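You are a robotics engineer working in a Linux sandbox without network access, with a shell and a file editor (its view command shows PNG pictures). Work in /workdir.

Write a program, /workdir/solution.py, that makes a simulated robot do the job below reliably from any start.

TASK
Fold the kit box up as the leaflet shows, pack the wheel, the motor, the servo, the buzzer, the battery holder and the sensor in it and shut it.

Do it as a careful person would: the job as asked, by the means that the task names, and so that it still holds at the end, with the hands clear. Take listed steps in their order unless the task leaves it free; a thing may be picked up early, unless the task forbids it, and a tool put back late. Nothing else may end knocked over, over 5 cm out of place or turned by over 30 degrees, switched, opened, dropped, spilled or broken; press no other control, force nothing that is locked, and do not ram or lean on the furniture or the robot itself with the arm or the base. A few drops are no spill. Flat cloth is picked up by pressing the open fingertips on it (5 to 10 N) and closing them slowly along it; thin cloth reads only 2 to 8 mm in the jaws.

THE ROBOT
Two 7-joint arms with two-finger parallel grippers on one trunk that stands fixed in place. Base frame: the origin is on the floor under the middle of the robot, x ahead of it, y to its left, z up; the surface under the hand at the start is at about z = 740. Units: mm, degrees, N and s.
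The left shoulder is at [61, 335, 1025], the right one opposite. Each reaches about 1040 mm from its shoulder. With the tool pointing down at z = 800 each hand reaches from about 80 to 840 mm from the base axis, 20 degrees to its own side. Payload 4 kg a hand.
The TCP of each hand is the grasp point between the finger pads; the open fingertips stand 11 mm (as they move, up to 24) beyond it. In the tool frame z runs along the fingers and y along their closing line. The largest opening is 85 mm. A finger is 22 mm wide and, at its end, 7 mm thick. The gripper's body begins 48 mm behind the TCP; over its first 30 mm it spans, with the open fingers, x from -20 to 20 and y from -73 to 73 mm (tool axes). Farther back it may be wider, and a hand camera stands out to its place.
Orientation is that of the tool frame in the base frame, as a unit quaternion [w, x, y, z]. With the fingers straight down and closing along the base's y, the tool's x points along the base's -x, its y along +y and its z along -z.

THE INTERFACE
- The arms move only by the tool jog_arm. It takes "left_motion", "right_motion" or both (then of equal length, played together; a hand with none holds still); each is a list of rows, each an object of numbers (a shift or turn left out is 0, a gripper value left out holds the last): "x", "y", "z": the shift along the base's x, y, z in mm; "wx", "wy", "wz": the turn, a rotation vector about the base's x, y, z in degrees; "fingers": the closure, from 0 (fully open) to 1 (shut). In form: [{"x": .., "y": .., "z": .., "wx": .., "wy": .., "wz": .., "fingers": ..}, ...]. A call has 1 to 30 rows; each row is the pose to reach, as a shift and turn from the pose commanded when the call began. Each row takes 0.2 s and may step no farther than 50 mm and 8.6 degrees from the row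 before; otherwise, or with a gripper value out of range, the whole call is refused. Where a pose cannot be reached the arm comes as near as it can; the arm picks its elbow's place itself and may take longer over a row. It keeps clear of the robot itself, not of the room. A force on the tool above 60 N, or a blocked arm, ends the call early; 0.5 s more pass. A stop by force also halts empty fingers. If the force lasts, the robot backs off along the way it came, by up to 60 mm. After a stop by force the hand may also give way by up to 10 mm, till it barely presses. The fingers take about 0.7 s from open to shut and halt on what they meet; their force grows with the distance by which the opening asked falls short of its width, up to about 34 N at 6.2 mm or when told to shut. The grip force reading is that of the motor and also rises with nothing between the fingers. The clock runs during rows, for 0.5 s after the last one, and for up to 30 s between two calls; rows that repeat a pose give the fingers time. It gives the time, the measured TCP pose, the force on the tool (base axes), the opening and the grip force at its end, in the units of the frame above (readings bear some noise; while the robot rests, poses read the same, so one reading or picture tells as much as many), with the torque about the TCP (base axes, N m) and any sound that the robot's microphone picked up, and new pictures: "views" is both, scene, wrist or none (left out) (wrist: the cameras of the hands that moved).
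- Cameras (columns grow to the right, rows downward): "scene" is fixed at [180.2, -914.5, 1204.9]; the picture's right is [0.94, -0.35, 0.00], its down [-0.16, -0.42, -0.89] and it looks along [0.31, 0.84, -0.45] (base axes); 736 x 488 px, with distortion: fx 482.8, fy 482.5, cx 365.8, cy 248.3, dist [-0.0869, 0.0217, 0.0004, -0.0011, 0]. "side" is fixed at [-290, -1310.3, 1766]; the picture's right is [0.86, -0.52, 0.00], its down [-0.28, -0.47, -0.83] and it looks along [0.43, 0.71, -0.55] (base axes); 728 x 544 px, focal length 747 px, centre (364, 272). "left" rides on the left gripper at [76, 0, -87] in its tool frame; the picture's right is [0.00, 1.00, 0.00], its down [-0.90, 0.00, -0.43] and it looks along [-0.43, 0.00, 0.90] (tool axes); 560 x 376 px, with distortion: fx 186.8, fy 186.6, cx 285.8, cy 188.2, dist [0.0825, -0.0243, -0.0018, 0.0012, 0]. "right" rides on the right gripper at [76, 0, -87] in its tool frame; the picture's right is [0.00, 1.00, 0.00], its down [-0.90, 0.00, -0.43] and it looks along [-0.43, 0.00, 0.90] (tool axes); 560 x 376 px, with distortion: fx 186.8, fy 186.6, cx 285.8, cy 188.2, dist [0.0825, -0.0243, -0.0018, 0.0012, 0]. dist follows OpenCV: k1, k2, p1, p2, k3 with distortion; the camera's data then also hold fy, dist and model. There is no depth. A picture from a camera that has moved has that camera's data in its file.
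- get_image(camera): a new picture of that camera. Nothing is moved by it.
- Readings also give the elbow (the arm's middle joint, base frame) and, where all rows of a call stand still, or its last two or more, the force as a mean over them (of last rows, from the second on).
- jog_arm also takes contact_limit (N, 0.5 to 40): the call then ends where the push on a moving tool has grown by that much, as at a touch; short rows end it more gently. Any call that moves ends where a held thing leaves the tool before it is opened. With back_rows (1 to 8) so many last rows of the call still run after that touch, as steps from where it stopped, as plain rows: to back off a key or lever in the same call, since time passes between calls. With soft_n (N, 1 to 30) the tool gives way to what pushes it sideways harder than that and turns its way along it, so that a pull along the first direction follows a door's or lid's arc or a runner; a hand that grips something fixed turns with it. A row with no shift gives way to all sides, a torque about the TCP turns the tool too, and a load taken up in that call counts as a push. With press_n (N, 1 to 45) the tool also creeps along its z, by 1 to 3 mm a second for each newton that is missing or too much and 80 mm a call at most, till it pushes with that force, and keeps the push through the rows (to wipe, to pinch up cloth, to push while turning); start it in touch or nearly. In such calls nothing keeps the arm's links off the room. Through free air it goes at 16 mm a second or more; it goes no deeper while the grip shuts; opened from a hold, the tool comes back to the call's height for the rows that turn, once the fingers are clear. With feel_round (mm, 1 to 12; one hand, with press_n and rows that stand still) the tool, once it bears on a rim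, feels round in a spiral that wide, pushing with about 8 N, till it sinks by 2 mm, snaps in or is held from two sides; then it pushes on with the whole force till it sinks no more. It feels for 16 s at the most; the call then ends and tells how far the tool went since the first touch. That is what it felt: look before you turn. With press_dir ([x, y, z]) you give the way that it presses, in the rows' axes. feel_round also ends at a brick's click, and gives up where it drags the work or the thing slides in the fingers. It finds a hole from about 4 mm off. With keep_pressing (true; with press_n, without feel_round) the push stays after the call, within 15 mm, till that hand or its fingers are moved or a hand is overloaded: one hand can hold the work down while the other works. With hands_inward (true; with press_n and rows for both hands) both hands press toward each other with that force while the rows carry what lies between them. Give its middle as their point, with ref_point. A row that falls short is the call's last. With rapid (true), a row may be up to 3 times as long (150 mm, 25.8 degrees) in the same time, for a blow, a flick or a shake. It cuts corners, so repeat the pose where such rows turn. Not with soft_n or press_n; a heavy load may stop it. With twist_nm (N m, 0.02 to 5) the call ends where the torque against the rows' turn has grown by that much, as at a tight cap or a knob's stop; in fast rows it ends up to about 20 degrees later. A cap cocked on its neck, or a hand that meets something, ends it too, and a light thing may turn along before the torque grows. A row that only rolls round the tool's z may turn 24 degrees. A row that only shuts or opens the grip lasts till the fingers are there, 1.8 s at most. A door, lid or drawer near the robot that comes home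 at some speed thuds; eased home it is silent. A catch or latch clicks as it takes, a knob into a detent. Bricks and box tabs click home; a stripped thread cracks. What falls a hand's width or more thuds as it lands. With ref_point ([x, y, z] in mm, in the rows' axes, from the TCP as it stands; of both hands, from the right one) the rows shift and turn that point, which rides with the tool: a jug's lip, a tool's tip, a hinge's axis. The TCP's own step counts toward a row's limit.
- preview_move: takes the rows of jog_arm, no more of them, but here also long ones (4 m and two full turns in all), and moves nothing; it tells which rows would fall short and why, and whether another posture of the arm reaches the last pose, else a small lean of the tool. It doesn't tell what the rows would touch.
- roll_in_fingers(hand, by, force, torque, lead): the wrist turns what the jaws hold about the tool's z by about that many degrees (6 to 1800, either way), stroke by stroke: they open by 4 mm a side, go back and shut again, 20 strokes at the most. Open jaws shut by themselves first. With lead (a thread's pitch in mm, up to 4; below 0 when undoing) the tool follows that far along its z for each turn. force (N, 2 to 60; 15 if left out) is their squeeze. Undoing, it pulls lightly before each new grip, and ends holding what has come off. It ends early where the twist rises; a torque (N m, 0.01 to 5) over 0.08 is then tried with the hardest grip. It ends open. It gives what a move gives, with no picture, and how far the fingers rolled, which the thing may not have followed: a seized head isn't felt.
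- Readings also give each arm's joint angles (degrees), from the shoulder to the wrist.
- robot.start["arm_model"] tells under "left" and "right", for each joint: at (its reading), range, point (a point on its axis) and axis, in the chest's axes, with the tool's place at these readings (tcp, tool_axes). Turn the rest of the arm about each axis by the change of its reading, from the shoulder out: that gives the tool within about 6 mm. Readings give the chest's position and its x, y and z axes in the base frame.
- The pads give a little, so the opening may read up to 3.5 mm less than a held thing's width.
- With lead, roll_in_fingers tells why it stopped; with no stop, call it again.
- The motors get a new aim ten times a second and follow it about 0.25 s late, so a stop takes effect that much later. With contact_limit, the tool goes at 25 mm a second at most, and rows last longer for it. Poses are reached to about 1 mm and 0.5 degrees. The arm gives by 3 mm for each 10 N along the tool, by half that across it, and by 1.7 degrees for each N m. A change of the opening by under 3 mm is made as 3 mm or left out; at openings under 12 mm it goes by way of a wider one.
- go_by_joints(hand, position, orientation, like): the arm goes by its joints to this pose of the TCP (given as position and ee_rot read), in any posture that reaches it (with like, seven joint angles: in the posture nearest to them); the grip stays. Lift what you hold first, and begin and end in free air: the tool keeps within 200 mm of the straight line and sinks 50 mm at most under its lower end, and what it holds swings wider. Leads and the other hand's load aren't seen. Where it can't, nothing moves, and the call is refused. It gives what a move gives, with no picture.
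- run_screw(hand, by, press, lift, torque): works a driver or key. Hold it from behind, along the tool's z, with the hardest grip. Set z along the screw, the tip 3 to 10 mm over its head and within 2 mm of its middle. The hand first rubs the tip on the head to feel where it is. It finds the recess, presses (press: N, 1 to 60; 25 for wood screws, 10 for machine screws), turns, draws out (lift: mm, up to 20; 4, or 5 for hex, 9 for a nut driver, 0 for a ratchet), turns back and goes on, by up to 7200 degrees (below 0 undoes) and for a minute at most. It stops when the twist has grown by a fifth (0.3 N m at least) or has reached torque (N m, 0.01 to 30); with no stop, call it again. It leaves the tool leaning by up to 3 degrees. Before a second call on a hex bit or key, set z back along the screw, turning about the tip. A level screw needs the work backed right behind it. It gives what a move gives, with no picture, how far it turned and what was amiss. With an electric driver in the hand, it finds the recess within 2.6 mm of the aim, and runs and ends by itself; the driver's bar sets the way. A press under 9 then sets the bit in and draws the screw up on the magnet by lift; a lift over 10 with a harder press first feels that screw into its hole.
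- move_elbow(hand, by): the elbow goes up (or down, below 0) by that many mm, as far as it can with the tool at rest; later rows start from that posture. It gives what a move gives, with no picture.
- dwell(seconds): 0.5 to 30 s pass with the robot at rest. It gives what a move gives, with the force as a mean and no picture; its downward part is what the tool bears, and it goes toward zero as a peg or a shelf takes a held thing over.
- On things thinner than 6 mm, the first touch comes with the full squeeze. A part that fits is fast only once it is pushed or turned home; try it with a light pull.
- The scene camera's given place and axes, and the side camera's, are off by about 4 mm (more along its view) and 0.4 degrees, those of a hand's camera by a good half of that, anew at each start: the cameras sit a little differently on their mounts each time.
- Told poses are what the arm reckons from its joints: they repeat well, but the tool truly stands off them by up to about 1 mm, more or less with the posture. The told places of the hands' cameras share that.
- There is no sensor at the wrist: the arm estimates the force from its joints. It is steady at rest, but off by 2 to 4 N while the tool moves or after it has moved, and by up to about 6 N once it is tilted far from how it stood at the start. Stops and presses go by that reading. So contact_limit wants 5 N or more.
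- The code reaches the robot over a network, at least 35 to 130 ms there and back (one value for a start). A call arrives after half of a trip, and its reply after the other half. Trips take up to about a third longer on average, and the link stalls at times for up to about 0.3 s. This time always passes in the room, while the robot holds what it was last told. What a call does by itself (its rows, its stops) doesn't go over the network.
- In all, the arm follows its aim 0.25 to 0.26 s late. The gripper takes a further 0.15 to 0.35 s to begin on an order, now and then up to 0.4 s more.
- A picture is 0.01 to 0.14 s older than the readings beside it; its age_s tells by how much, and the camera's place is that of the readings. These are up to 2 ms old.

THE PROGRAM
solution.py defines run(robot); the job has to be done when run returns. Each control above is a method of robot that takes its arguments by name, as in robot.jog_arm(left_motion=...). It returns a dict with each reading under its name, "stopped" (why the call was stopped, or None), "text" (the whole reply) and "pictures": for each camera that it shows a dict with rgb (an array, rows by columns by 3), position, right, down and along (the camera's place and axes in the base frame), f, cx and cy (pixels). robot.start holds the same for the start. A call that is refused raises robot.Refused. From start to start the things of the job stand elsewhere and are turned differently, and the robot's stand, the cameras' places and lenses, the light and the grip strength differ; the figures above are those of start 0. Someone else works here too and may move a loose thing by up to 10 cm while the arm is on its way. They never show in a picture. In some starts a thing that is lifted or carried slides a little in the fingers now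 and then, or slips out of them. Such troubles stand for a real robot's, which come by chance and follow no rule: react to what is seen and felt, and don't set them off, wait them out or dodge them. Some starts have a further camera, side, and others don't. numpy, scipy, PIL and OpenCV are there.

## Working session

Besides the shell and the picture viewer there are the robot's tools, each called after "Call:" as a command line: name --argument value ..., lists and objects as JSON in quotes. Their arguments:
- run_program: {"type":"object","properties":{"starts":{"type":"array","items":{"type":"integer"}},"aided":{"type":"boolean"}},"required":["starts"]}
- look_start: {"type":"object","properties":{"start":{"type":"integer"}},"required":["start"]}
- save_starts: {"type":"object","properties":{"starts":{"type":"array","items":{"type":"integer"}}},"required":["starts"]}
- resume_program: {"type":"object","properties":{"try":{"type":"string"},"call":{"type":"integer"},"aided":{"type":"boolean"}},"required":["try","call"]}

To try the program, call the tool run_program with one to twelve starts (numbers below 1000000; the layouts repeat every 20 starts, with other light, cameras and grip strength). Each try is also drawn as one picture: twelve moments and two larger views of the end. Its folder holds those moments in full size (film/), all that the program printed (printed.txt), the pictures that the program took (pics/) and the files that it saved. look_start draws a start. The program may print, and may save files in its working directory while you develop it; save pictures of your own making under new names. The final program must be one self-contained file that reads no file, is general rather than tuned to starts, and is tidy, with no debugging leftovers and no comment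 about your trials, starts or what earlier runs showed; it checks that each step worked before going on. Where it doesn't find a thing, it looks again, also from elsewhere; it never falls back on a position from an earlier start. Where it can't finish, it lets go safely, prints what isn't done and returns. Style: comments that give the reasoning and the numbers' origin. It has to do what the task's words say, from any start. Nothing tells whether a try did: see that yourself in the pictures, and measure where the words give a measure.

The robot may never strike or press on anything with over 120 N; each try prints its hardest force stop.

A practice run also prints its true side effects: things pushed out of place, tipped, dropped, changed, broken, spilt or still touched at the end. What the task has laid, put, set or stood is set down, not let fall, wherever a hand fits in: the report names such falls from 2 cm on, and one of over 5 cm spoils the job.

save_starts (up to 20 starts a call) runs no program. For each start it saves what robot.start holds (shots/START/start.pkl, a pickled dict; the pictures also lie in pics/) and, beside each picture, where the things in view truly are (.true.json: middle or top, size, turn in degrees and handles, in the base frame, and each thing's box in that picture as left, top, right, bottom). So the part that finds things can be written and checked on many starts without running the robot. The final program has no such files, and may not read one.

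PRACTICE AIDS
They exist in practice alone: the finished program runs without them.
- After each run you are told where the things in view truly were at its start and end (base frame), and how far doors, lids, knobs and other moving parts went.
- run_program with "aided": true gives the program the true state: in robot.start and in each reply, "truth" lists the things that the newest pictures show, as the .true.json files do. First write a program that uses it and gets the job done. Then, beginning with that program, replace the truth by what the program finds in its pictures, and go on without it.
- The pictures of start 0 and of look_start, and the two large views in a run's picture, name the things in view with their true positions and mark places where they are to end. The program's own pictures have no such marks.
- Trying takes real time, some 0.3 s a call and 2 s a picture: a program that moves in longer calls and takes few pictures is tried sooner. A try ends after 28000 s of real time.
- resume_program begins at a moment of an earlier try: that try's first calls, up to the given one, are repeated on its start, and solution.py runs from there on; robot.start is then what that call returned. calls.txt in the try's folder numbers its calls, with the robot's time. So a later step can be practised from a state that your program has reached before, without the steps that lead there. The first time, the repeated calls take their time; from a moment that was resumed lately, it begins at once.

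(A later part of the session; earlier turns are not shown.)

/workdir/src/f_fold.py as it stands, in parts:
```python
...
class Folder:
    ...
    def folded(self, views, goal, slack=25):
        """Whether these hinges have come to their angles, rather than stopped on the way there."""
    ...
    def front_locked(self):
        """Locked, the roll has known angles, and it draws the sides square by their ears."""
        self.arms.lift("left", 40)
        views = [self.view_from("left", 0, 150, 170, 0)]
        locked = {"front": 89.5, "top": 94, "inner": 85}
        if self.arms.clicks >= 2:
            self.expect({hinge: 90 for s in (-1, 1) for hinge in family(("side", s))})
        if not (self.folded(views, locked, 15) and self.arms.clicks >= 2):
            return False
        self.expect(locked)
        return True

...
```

```bash
cd /workdir; cat src/c_see.py src/d_parts.py
```

```text
# ---------------------------------------------------------------------------- seeing the box

class View:
    """One picture, with the two measures that the box's edges are found by."""

    def __init__(self, camera, picture):
        self.camera, self.picture = camera, picture
        self.rgb = cv2.GaussianBlur(np.asarray(picture["rgb"], np.float32), (0, 0), 0.6)
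        total = self.rgb.sum(2)
        # Brown card is much redder than the grey table, in shade as in light.
        self.brown = (self.rgb[..., 0] - self.rgb[..., 2]) / (total + 20)
        self.light = np.log(total + 20)

    def mounted(self, mount):
        """The camera's place and axes, corrected by a turn and a shift in its own axes."""
        axes = np.array([self.picture[k] for k in ("right", "down", "along")], float).T
        return vec(*self.picture["position"]) + axes @ mount[3:], axes @ from_rotvec(mount[:3])

    def project(self, points, mount):
        """Pixels of base-frame points; those outside the lens model's range lie far off."""
        eye, axes = self.mounted(mount)
        pic, p = self.picture, (points - eye) @ axes
        depth = np.maximum(p[..., 2], 1)
        x, y = p[..., 0] / depth, p[..., 1] / depth
        r2 = x * x + y * y
        k1, k2, p1, p2, k3 = pic.get("dist", np.zeros(5))
        scale = 1 + k1 * r2 + k2 * r2 ** 2 + k3 * r2 ** 3
        u = pic["f"] * (x * scale + 2 * p1 * x * y + p2 * (r2 + 2 * x * x)) + pic["cx"]
        v = pic.get("fy", pic["f"]) * (y * scale + p1 * (r2 + 2 * y * y) + 2 * p2 * x * y)
        return np.where((r2 < 3.3)[..., None], np.stack([u, v + pic["cy"]], -1), -1e4)

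    def holds(self, pixels, border=3):
        rows, columns = self.light.shape
        return ((pixels > border) & (pixels < vec(columns, rows) - 1 - border)).all(-1)


def sample(image, pixels):
    pixels = pixels.astype(np.float32)
    return cv2.remap(image, pixels[..., 0], pixels[..., 1], cv2.INTER_LINEAR,
                     borderMode=cv2.BORDER_REPLICATE)


DARK = np.log(150)  # on the scale of View.light
OUTLINE, CREASE, OVERLAP = range(3)  # card against the room, a flat crease, card against card


class Edges:
    """Those edge samples of a box in a supposed state that one view ought to show."""

    def __init__(self, box, view, mount, panels=None):
        frames, (eye, _) = box.frames(), view.mounted(mount)
        names = list(PANELS)
        keep = np.isin(EDGE_PANEL, [names.index(name) for name in panels or names])
        self.view, self.panel, self.local = view, EDGE_PANEL[keep], EDGE_POINT[keep]
        r = np.array([r for r, _ in frames.values()])[self.panel]
        along, out = (np.einsum("nij,nj->ni", r, d[keep]) for d in (EDGE_ALONG, EDGE_OUT))
        ray = self.place(frames) - eye
        aside = unit(np.cross(along, ray))
        aside *= np.sign((aside * out).sum(1))[:, None]
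        flat = np.array([abs(box.values.get(name, 0)) < 12 for name in names])[self.panel]
        crease = EDGE_IS_HINGE[keep] & flat & ((ray * r[:, :, 2]).sum(1) < 0)
        # Of a cut edge's two arrises, the one farther out in the picture bounds the card.
        face = np.where(crease, 1, np.sign((aside * r[:, :, 2]).sum(1)))
        self.local = self.local + np.outer(face, HALF * EZ)
        points = self.place(frames)
        distance = np.linalg.norm(points - eye, axis=1)
        pixel = distance[:, None] / view.picture["f"]
        seen = first_hit(frames, eye, points - 0.5 * aside) > distance - 8
        behind = np.minimum(*(first_hit(frames, eye, points + k * pixel * aside) for k in (1, 5)))
        self.kind = np.where(crease, CREASE, np.where(np.isinf(behind), OUTLINE, OVERLAP))
        self.pixels = view.project(points, mount)
        tangent = unit(view.project(points + along, mount) - self.pixels + 1e-9)
        normal = tangent[:, ::-1] * vec(1, -1)
        outward = view.project(points + aside, mount) - self.pixels
        self.normal = normal * np.sign((normal * outward).sum(1))[:, None]
        # The fingers are black, and so is card in their shade: next to black, nothing can be told.
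        beside = self.pixels[:, None] + vec(-3, 3)[:, None] * self.normal[:, None]
        lit = sample(view.light, beside).min(1) > DARK
        self.select(seen & lit & view.holds(self.pixels) & (crease | (behind > distance + 12)))

    def select(self, keep):
        for key in ("panel", "local", "kind", "pixels", "normal"):
            setattr(self, key, getattr(self, key)[keep])

    def place(self, frames):
        r, t = (np.array(part)[self.panel] for part in zip(*frames.values()))
        return np.einsum("nij,nj->ni", r, self.local) + t

    def responses(self, reach):
        """How much the picture looks like each edge, at every half pixel within reach.

        About 1 for a clear edge.
        """
        steps = np.arange(-2 * reach - 6, 2 * reach + 7) / 2
        line = self.pixels[:, None] + steps[:, None] * self.normal[:, None]
        tangent = (self.normal[:, ::-1] * vec(1, -1))[:, None]
        brown, light = (np.mean([sample(image, line + k * tangent) for k in (-2, -1, 0, 1, 2)], 0)
                        for image in (self.view.brown, self.view.light))

        def at(profile, k):
            return profile[:, 6 + k:profile.shape[1] - 6 + k]
        by_kind = [(at(brown, -2) - at(brown, 2)) / 0.07,
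                   (np.minimum(at(light, -6), at(light, 6))
                    - (at(light, -1) + at(light, 0) + at(light, 1)) / 3) / 0.04,
                   abs(at(light, -2) - at(light, 2)) / 0.10]
        card = at(brown, -6) > 0.10
        unhidden = np.minimum(at(light, -6), at(light, 6)) > DARK
        return np.choose(self.kind[:, None], by_kind) * (card & unhidden)

    def match(self, reach):
        """Keeps the samples whose edge is found, and moves their pixels onto it."""
        if not len(self.kind):
            return
        response = self.responses(reach)
        steps = np.arange(-2 * reach, 2 * reach + 1) / 2
        best = (response * (1 - 0.4 * (steps / reach) ** 2)).argmax(1).clip(1, len(steps) - 2)
        a, b, c = (response[np.arange(len(best)), best + k] for k in (-1, 0, 1))
        peak = steps[best] + ((a - c) / np.minimum(a - 2 * b + c, -1e-6) / 4).clip(-0.5, 0.5)
        self.pixels = self.pixels + peak[:, None] * self.normal
        self.select((b > 0.5) & (np.minimum(a, c) > 0) & (b > 0.9 * np.maximum(a, c)))


def fit_box(box, views, mounts, free, reaches=(8, 5, 3, 2, 2), calibrate=()):
    """Fits the box's edges to the views by reweighted least squares.

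    `free` gives each value that may change with how far it may be off; the mounts of the cameras
    in `calibrate` are fitted too.  Returns the box, the mounts and the share of outline found.
    """
    keys = list(free)
    # By the task's figures a hand camera sits off by about 0.25 degrees and 2.5 mm.
    spread = np.concatenate([list(free.values())] + [[0.3] * 3 + [3.0] * 3] * len(calibrate))
    prior = np.concatenate([[box[key] for key in keys]] + [np.zeros(6)] * len(calibrate))
    x = np.concatenate([prior[:len(keys)]] + [mounts[camera] for camera in calibrate])

    def unpack(x):
        fitted = dict(zip(calibrate, x[len(keys):].reshape(-1, 6)))
        return box.changed(dict(zip(keys, x))), {**mounts, **fitted}

    def misses(x, edges):
        state, mount = unpack(x)
        frames = state.frames()
        return np.concatenate([((e.view.project(e.place(frames), mount[e.view.camera]) - e.pixels)
                                * e.normal).sum(1) for e in edges])

    for reach in reaches:
        state, mount = unpack(x)
        edges = [Edges(state, view, mount[view.camera]) for view in views]
        expected = sum((e.kind != OVERLAP).sum() for e in edges)
        for e in edges:
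            e.match(reach)
        kinds = np.concatenate([e.kind for e in edges])
        miss = misses(x, edges)
        slope = np.array([(misses(x + d, edges) - miss) * 100 for d in np.eye(len(x)) / 100]).T
        step = np.zeros(len(x))
        for scale in np.geomspace(reach, max(0.7, reach / 4), 6):
            # Neighbouring samples err alike, so each counts as good to 1 px (2 px on card).
            weight = np.where(kinds == OVERLAP, 0.25, 1) / (1 + ((miss + slope @ step) / scale) ** 2) ** 2
            step = -np.linalg.solve(slope.T * weight @ slope + np.diag(spread ** -2.0),
                                    slope.T @ (weight * miss) + (x - prior) / spread ** 2)
        x = x + step
    found = ((abs(miss + slope @ step) < 1.2) & (kinds != OVERLAP)).sum()
    return (*unpack(x), found / max(expected, 1))


def family(name):
    """A panel and all that hangs on it."""
    return [name] + [kin for child in HINGES if PANELS[child][0] == name for kin in family(child)]


def likeness(box, views, mounts, panels=None, reach=1):
    """Edges that show count for a supposed state of the box, and missing ones against it."""
    total = 0.0
    for view in views:
        edges = Edges(box, view, mounts[view.camera], panels)
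        if len(edges.kind):
            response = edges.responses(reach)
            told = (response != 0).any(1) | (edges.kind != OVERLAP)
            total += (response.max(1).clip(0, 1) - 0.5)[told].sum()
    return total


def outline_found(box, view, mount, panels):
    """The share of these panels' outline against the room that the view shows where supposed."""
    edges = Edges(box, view, mount, panels)
    edges.select(edges.kind == OUTLINE)
    return (edges.responses(2).max(1) > 0.5).mean() if len(edges.kind) else 0.0


def search_near(box, views, mounts, span):
    """The likeliest place of a box that has shifted by up to `span` and turned a little."""
    shifts = np.arange(-span, span + 1, 10)
    places = [box.changed({"x": box["x"] + x, "y": box["y"] + y, "yaw": box["yaw"] + yaw})
              for x in shifts for y in shifts for yaw in (-6, -3, 0, 3, 6)]
    return max(places, key=lambda place: likeness(place, views, mounts, reach=5))


# A map of the table: the base-frame x and y of cells 4 mm wide.
CELL = 4.0
MAP_X, MAP_Y = np.meshgrid(np.arange(0, 1000, CELL), np.arange(-800, 600, CELL))


def brown_map(views, mounts):
    """For each cell, from -1 (bare table) to 1 (card or wood); 0 where it isn't seen."""
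    cells = np.stack([MAP_X, MAP_Y, np.full(MAP_X.shape, TABLE + 2 * HALF)], -1)
    votes = np.zeros(MAP_X.shape, np.float32)
    for view in views:
        pixels = view.project(cells, mounts[view.camera])
        brown = sample(view.brown, pixels)
        seen = view.holds(pixels) & (sample(view.light, pixels) > np.log(120))
        # The table and the card are the two commonest colours: part them half way.
        middle = np.mean(np.percentile(brown[seen], [25, 92]))
        votes += np.tanh((brown - middle) / 0.03) * seen
    return votes.clip(-1, 1)


def blank_shape(yaw, middle, size):
    """The flat blank drawn in cells, with the middle of its floor at `middle`."""
    shape = np.zeros(size, np.uint8)
    for *_, outline in PANELS.values():
        corners = turned(np.array(outline), yaw) / CELL + middle
        cv2.fillPoly(shape, [np.round(corners).astype(np.int32)], 1)
    return shape


def find_blank(views, mounts):
    """Roughly finds the flat blank: a brown patch of its shape, with a margin that isn't brown."""
    votes, square = brown_map(views, mounts), np.ones((11, 11), np.uint8)
    best = (-np.inf, None)
    for yaw in np.arange(-45, 46, 2.0):
        shape = blank_shape(yaw, 110, (221, 221))
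        rim = 2.0 * shape - 0.7 * cv2.erode(shape, square) - cv2.dilate(shape, square)
        score = cv2.filter2D(votes, -1, rim, borderType=cv2.BORDER_CONSTANT)
        if score.max() > best[0]:
            cell = np.unravel_index(score.argmax(), score.shape)
            best = (score.max(), Box(MAP_X[cell], MAP_Y[cell], yaw))
    return best[1]


def board_edge(box, views, mounts, x):
    """The y at which the parts' board begins, in the lane of the front fingers at this x."""
    middle = vec(box["x"] - MAP_X[0, 0], box["y"] - MAP_Y[0, 0]) / CELL
    blank = cv2.dilate(blank_shape(box["yaw"], middle, MAP_X.shape), np.ones((5, 5), np.uint8))
    wood = ndimage.binary_opening((brown_map(views, mounts) > 0.3) & (blank == 0), np.ones((2, 2)))
    lane = wood & (abs(MAP_X - x) < 90) & (MAP_Y > box["y"] + 100)
    return MAP_Y[lane].min() if lane.any() else np.inf


# ---------------------------------------------------------------------------- seeing the parts

BLACK, WHITE, STEEL = (45, 45, 45), (205, 205, 200), (140, 142, 145)
YELLOW, BLUE, PURPLE, RED = (205, 160, 25), (35, 55, 115), (85, 45, 120), (170, 45, 40)
LILAC, WOOD, GREY, SHADED_CARD = (160, 140, 175), (170, 130, 80), (130, 132, 122), (105, 75, 45)
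# What a part may lie on: its height above the table, and its colour.
BOARD, BARE, FLOOR = (9.0, WOOD), (0.0, GREY), (2 * HALF, SHADED_CARD)


def block(x0, x1, y0, y1):
    return np.array([(x0, y0), (x1, y0), (x1, y1), (x0, y1)], float)


def disc(radius, x=0.0, y=0.0, step=15):
    angles = np.arange(0, 360, step)
    return vec(x, y) + radius * np.stack([cos(angles), sin(angles)], 1)


class Part:
    """A part as upright prisms (outline, foot, top, colour), measured on rectified pictures.

    Its x runs along its long side.  `grips` gives its width between the jaws for each turn of the
    hand against it, the best first.  `slot` is its place and turn in the box frame.
    `least` lies half way between its own score in a picture and that of other things.
    """

    def __init__(self, name, prisms, grips, slot, least):
        self.name, self.prisms, self.grips, self.slot, self.least = name, prisms, grips, slot, least
        self.height = max(top for _, _, top, _ in prisms)
        self.outline = np.vstack([outline for outline, *_ in prisms])

    def drawn(self, yaw, ground, cell, eye):
        """A picture in the plane of the part's top, and a weight that spans it and 6 mm more.

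        The eye's place counts from the middle of the part's foot.
        """
        fine, half = 4, int(48 / cell)
        image = np.full(((2 * half + 1) * fine,) * 2 + (3,), ground, np.uint8)
        covered = np.zeros(image.shape[:2], np.uint8)
        for outline, foot, top, colour in self.prisms:
            for z in np.linspace(foot, top, 1 + int((top - foot) / 2)):
                corners = turned(outline, yaw)
                corners += (eye[:2] - corners) * (self.height - z) / (eye[2] - z)
                corners = np.round((corners / cell + half + 0.5) * fine - 0.5).astype(np.int32)
                cv2.fillPoly(image, [corners], [c * (1 if z == top else 0.65) for c in colour])
                cv2.fillPoly(covered, [corners], 1)
        outside, inside = (cv2.distanceTransform(mask, cv2.DIST_L2, 3) * cell / fine
                           for mask in (1 - covered, covered))
        # Shadows and neighbours spoil the rim, so the part's own markings count for more.
        weight = 0.45 * (outside < 6) + 0.55 * (inside > 2)
        image, weight = (cv2.resize(a.astype(np.float32), (2 * half + 1,) * 2,
                                    interpolation=cv2.INTER_AREA) for a in (image, weight))
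        return tones(cv2.GaussianBlur(image, (0, 0), 0.7)), weight / weight.sum()


# The slots leave room for the fingers beside each part, and for the lid's wings and flap along the
# walls.  The back row is filled first, so that no part is carried over another, and in each row
# the middle, where the fingers need the neighbours' places.
PARTS = [
    Part("battery holder",
         [(block(-31, 31, -17, 17), 0, 17, BLACK), (block(-22, 5, -7.5, -2.5), 17, 17, STEEL),
          (block(17, 26, 5.5, 10), 17, 18, RED)],
         grips={0: 34, 90: 62}, slot=(0, -38, 90), least=0.55),
    Part("wheel",
         [(disc(25), 0, 18, BLACK), (disc(19.5), 18, 18, WHITE), (disc(17), 18, 18, (70, 60, 50))]
         + [(turned(block(0, 18, -1, 1), yaw), 18, 18, WHITE) for yaw in range(0, 360, 72)]
         + [(disc(5), 18, 18, WHITE), (disc(2), 18, 18, BLACK)],
         grips=dict.fromkeys((0, 90, 45, 135), 50), slot=(-54, -24, 0), least=0.6),
    Part("servo",
         [(block(-16.5, 0.5, 19, 21), 2, 18, WHITE), (block(-27, 27, 5.5, 8), 0, 19, BLACK),
          (block(-20, 20, -21, 15), 0, 20, BLACK), (block(-15, 15, -15, -1), 20, 20, PURPLE),
          (block(-13, 13, -10.5, -5.5), 20, 20, LILAC)],
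         grips={0: 42, 90: 54}, slot=(53, -26, 0), least=0.6),
    Part("motor",
         [(block(24, 29, -9, 9), 2, 17, BLACK), (block(7, 25, -10, 10), 1, 18, STEEL),
          (block(-30, 7, -11, 11), 0, 19, YELLOW), (disc(2.7, -19), 19, 23, WHITE)],
         grips={0: 22, 90: 60}, slot=(4, 37, 90), least=0.65),
    Part("buzzer",
         [(block(-22, 22, -3.5, 3.5), 0, 2, WHITE), (disc(15), 0, 18, WHITE),
          (disc(2.5), 18, 18, BLACK)],
         grips=dict.fromkeys((0, 45, 135, 90), 30), slot=(-42, 46, 90), least=0.65),
    Part("sensor",
         [(block(-24, 24, -11, 11), 0, 5, BLUE)]
         + [prism for x in (-13, 13)
            for prism in ((disc(8, x), 5, 18, STEEL), (disc(6.5, x), 18, 18, BLACK))],
         grips={0: 22, 90: 48}, slot=(47, 44, 90), least=0.5),
]


def tones(rgb):
    """Lightness and two hues on a log scale, where exposure and colour cast are mere offsets.

    The hues weigh more, as shade changes them less.
    """
    return np.log(rgb + 30) @ np.float32([[0.33, 1.8, -1.8], [0.33, 0, 3.6], [0.33, -1.8, -1.8]])


def correlation(image, pattern, weight):
    """The weighted, normalised correlation of a pattern with each place of an image."""
    def summed(values, kernel):
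        return cv2.filter2D(values, -1, kernel, borderType=cv2.BORDER_REPLICATE)
    pattern = pattern - (pattern * weight[..., None]).sum((0, 1))
    contrast = (pattern ** 2 * weight[..., None]).sum()
    product = sum(summed(image[..., k], pattern[..., k] * weight) for k in range(3))
    spread = summed((image ** 2).sum(2), weight) - (summed(image, weight) ** 2).sum(2)
    # A faint likeness, as of a stain or a shadow, is to count for little.
    return product / np.sqrt(contrast * np.maximum(spread, 0.5 * contrast))


class Sighting:
    """Where a part seems to lie; `merit` is above 0 where it looks like enough to itself."""

    def __init__(self, part, score, place, yaw, ground):
        self.merit, self.place, self.yaw, self.ground = score - part.least, place, yaw, ground
        self.outline = place + turned(part.outline, yaw)


def match_part(part, view, mount, middle, reach, cell, yaws, ground, count=1):
    """The best matches within `reach` of a place, in the view rectified at the part's top."""
    z, cells = TABLE + ground[0] + part.height, int((reach + 48) / cell)
    steps = cell * np.arange(-cells, cells + 1)
    x, y = np.meshgrid(middle[0] + steps, middle[1] + steps)
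    pixels = view.project(np.stack([x, y, np.full(x.shape, z)], -1), mount)
    image = tones(sample(view.rgb, pixels))
    eye = view.mounted(mount)[0] - vec(*middle, TABLE + ground[0])
    scores = np.array([correlation(image, *part.drawn(yaw, ground[1], cell, eye)) for yaw in yaws])
    within = view.holds(pixels, 12) & (np.hypot(x - middle[0], y - middle[1]) <= reach)
    best, found = np.where(within, scores.max(0), -1), []
    for _ in range(count):
        at = np.unravel_index(best.argmax(), best.shape)
        yaw = yaws[scores[:, at[0], at[1]].argmax()]
        found.append(Sighting(part, best[at], vec(x[at], y[at]), yaw, ground))
        best[np.hypot(x - x[at], y - y[at]) < 25] = -1
    return found


def spot_part(part, view, mount, middle, reach, box):
    """Looks for a part coarsely all round a place, then finely where it looks likeliest."""
    def grounds(place):
        return [FLOOR] if (abs(box.local(place)) < 90).all() else [BOARD, BARE]

    def matches(place, reach, cell, yaws, count=1):
        found = [seen for ground in grounds(place)
                 for seen in match_part(part, view, mount, place, reach, cell, yaws, ground, count)]
        return sorted(found, key=lambda seen: -seen.merit)[:count]
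    # The ends of most parts look alike from afar, so both ways round are tried again.
    steps = np.r_[-15:16:5, 165:196:5]
    seen = max((matches(seen.place, 16, 1.2, seen.yaw + steps)[0]
                for seen in matches(middle, reach, 2.5, range(0, 360, 15), 3)),
               key=lambda seen: seen.merit)
    return match_part(part, view, mount, seen.place, 2, 0.7, seen.yaw + np.arange(-3, 4),
                      seen.ground)[0]
```

```bash
cd /workdir; python3 - <<'P'
import sys; sys.path.insert(0,'dev')
s=open('src/f_fold.py').read()
s=s.replace("self.folded(views, locked, 15) and self.arms.clicks >= 2","self.folded(views, locked, 20) and self.arms.clicks >= 2")
open('src/f_fold.py','w').write(s)
P
./mkd
```

```text
(no output)
```

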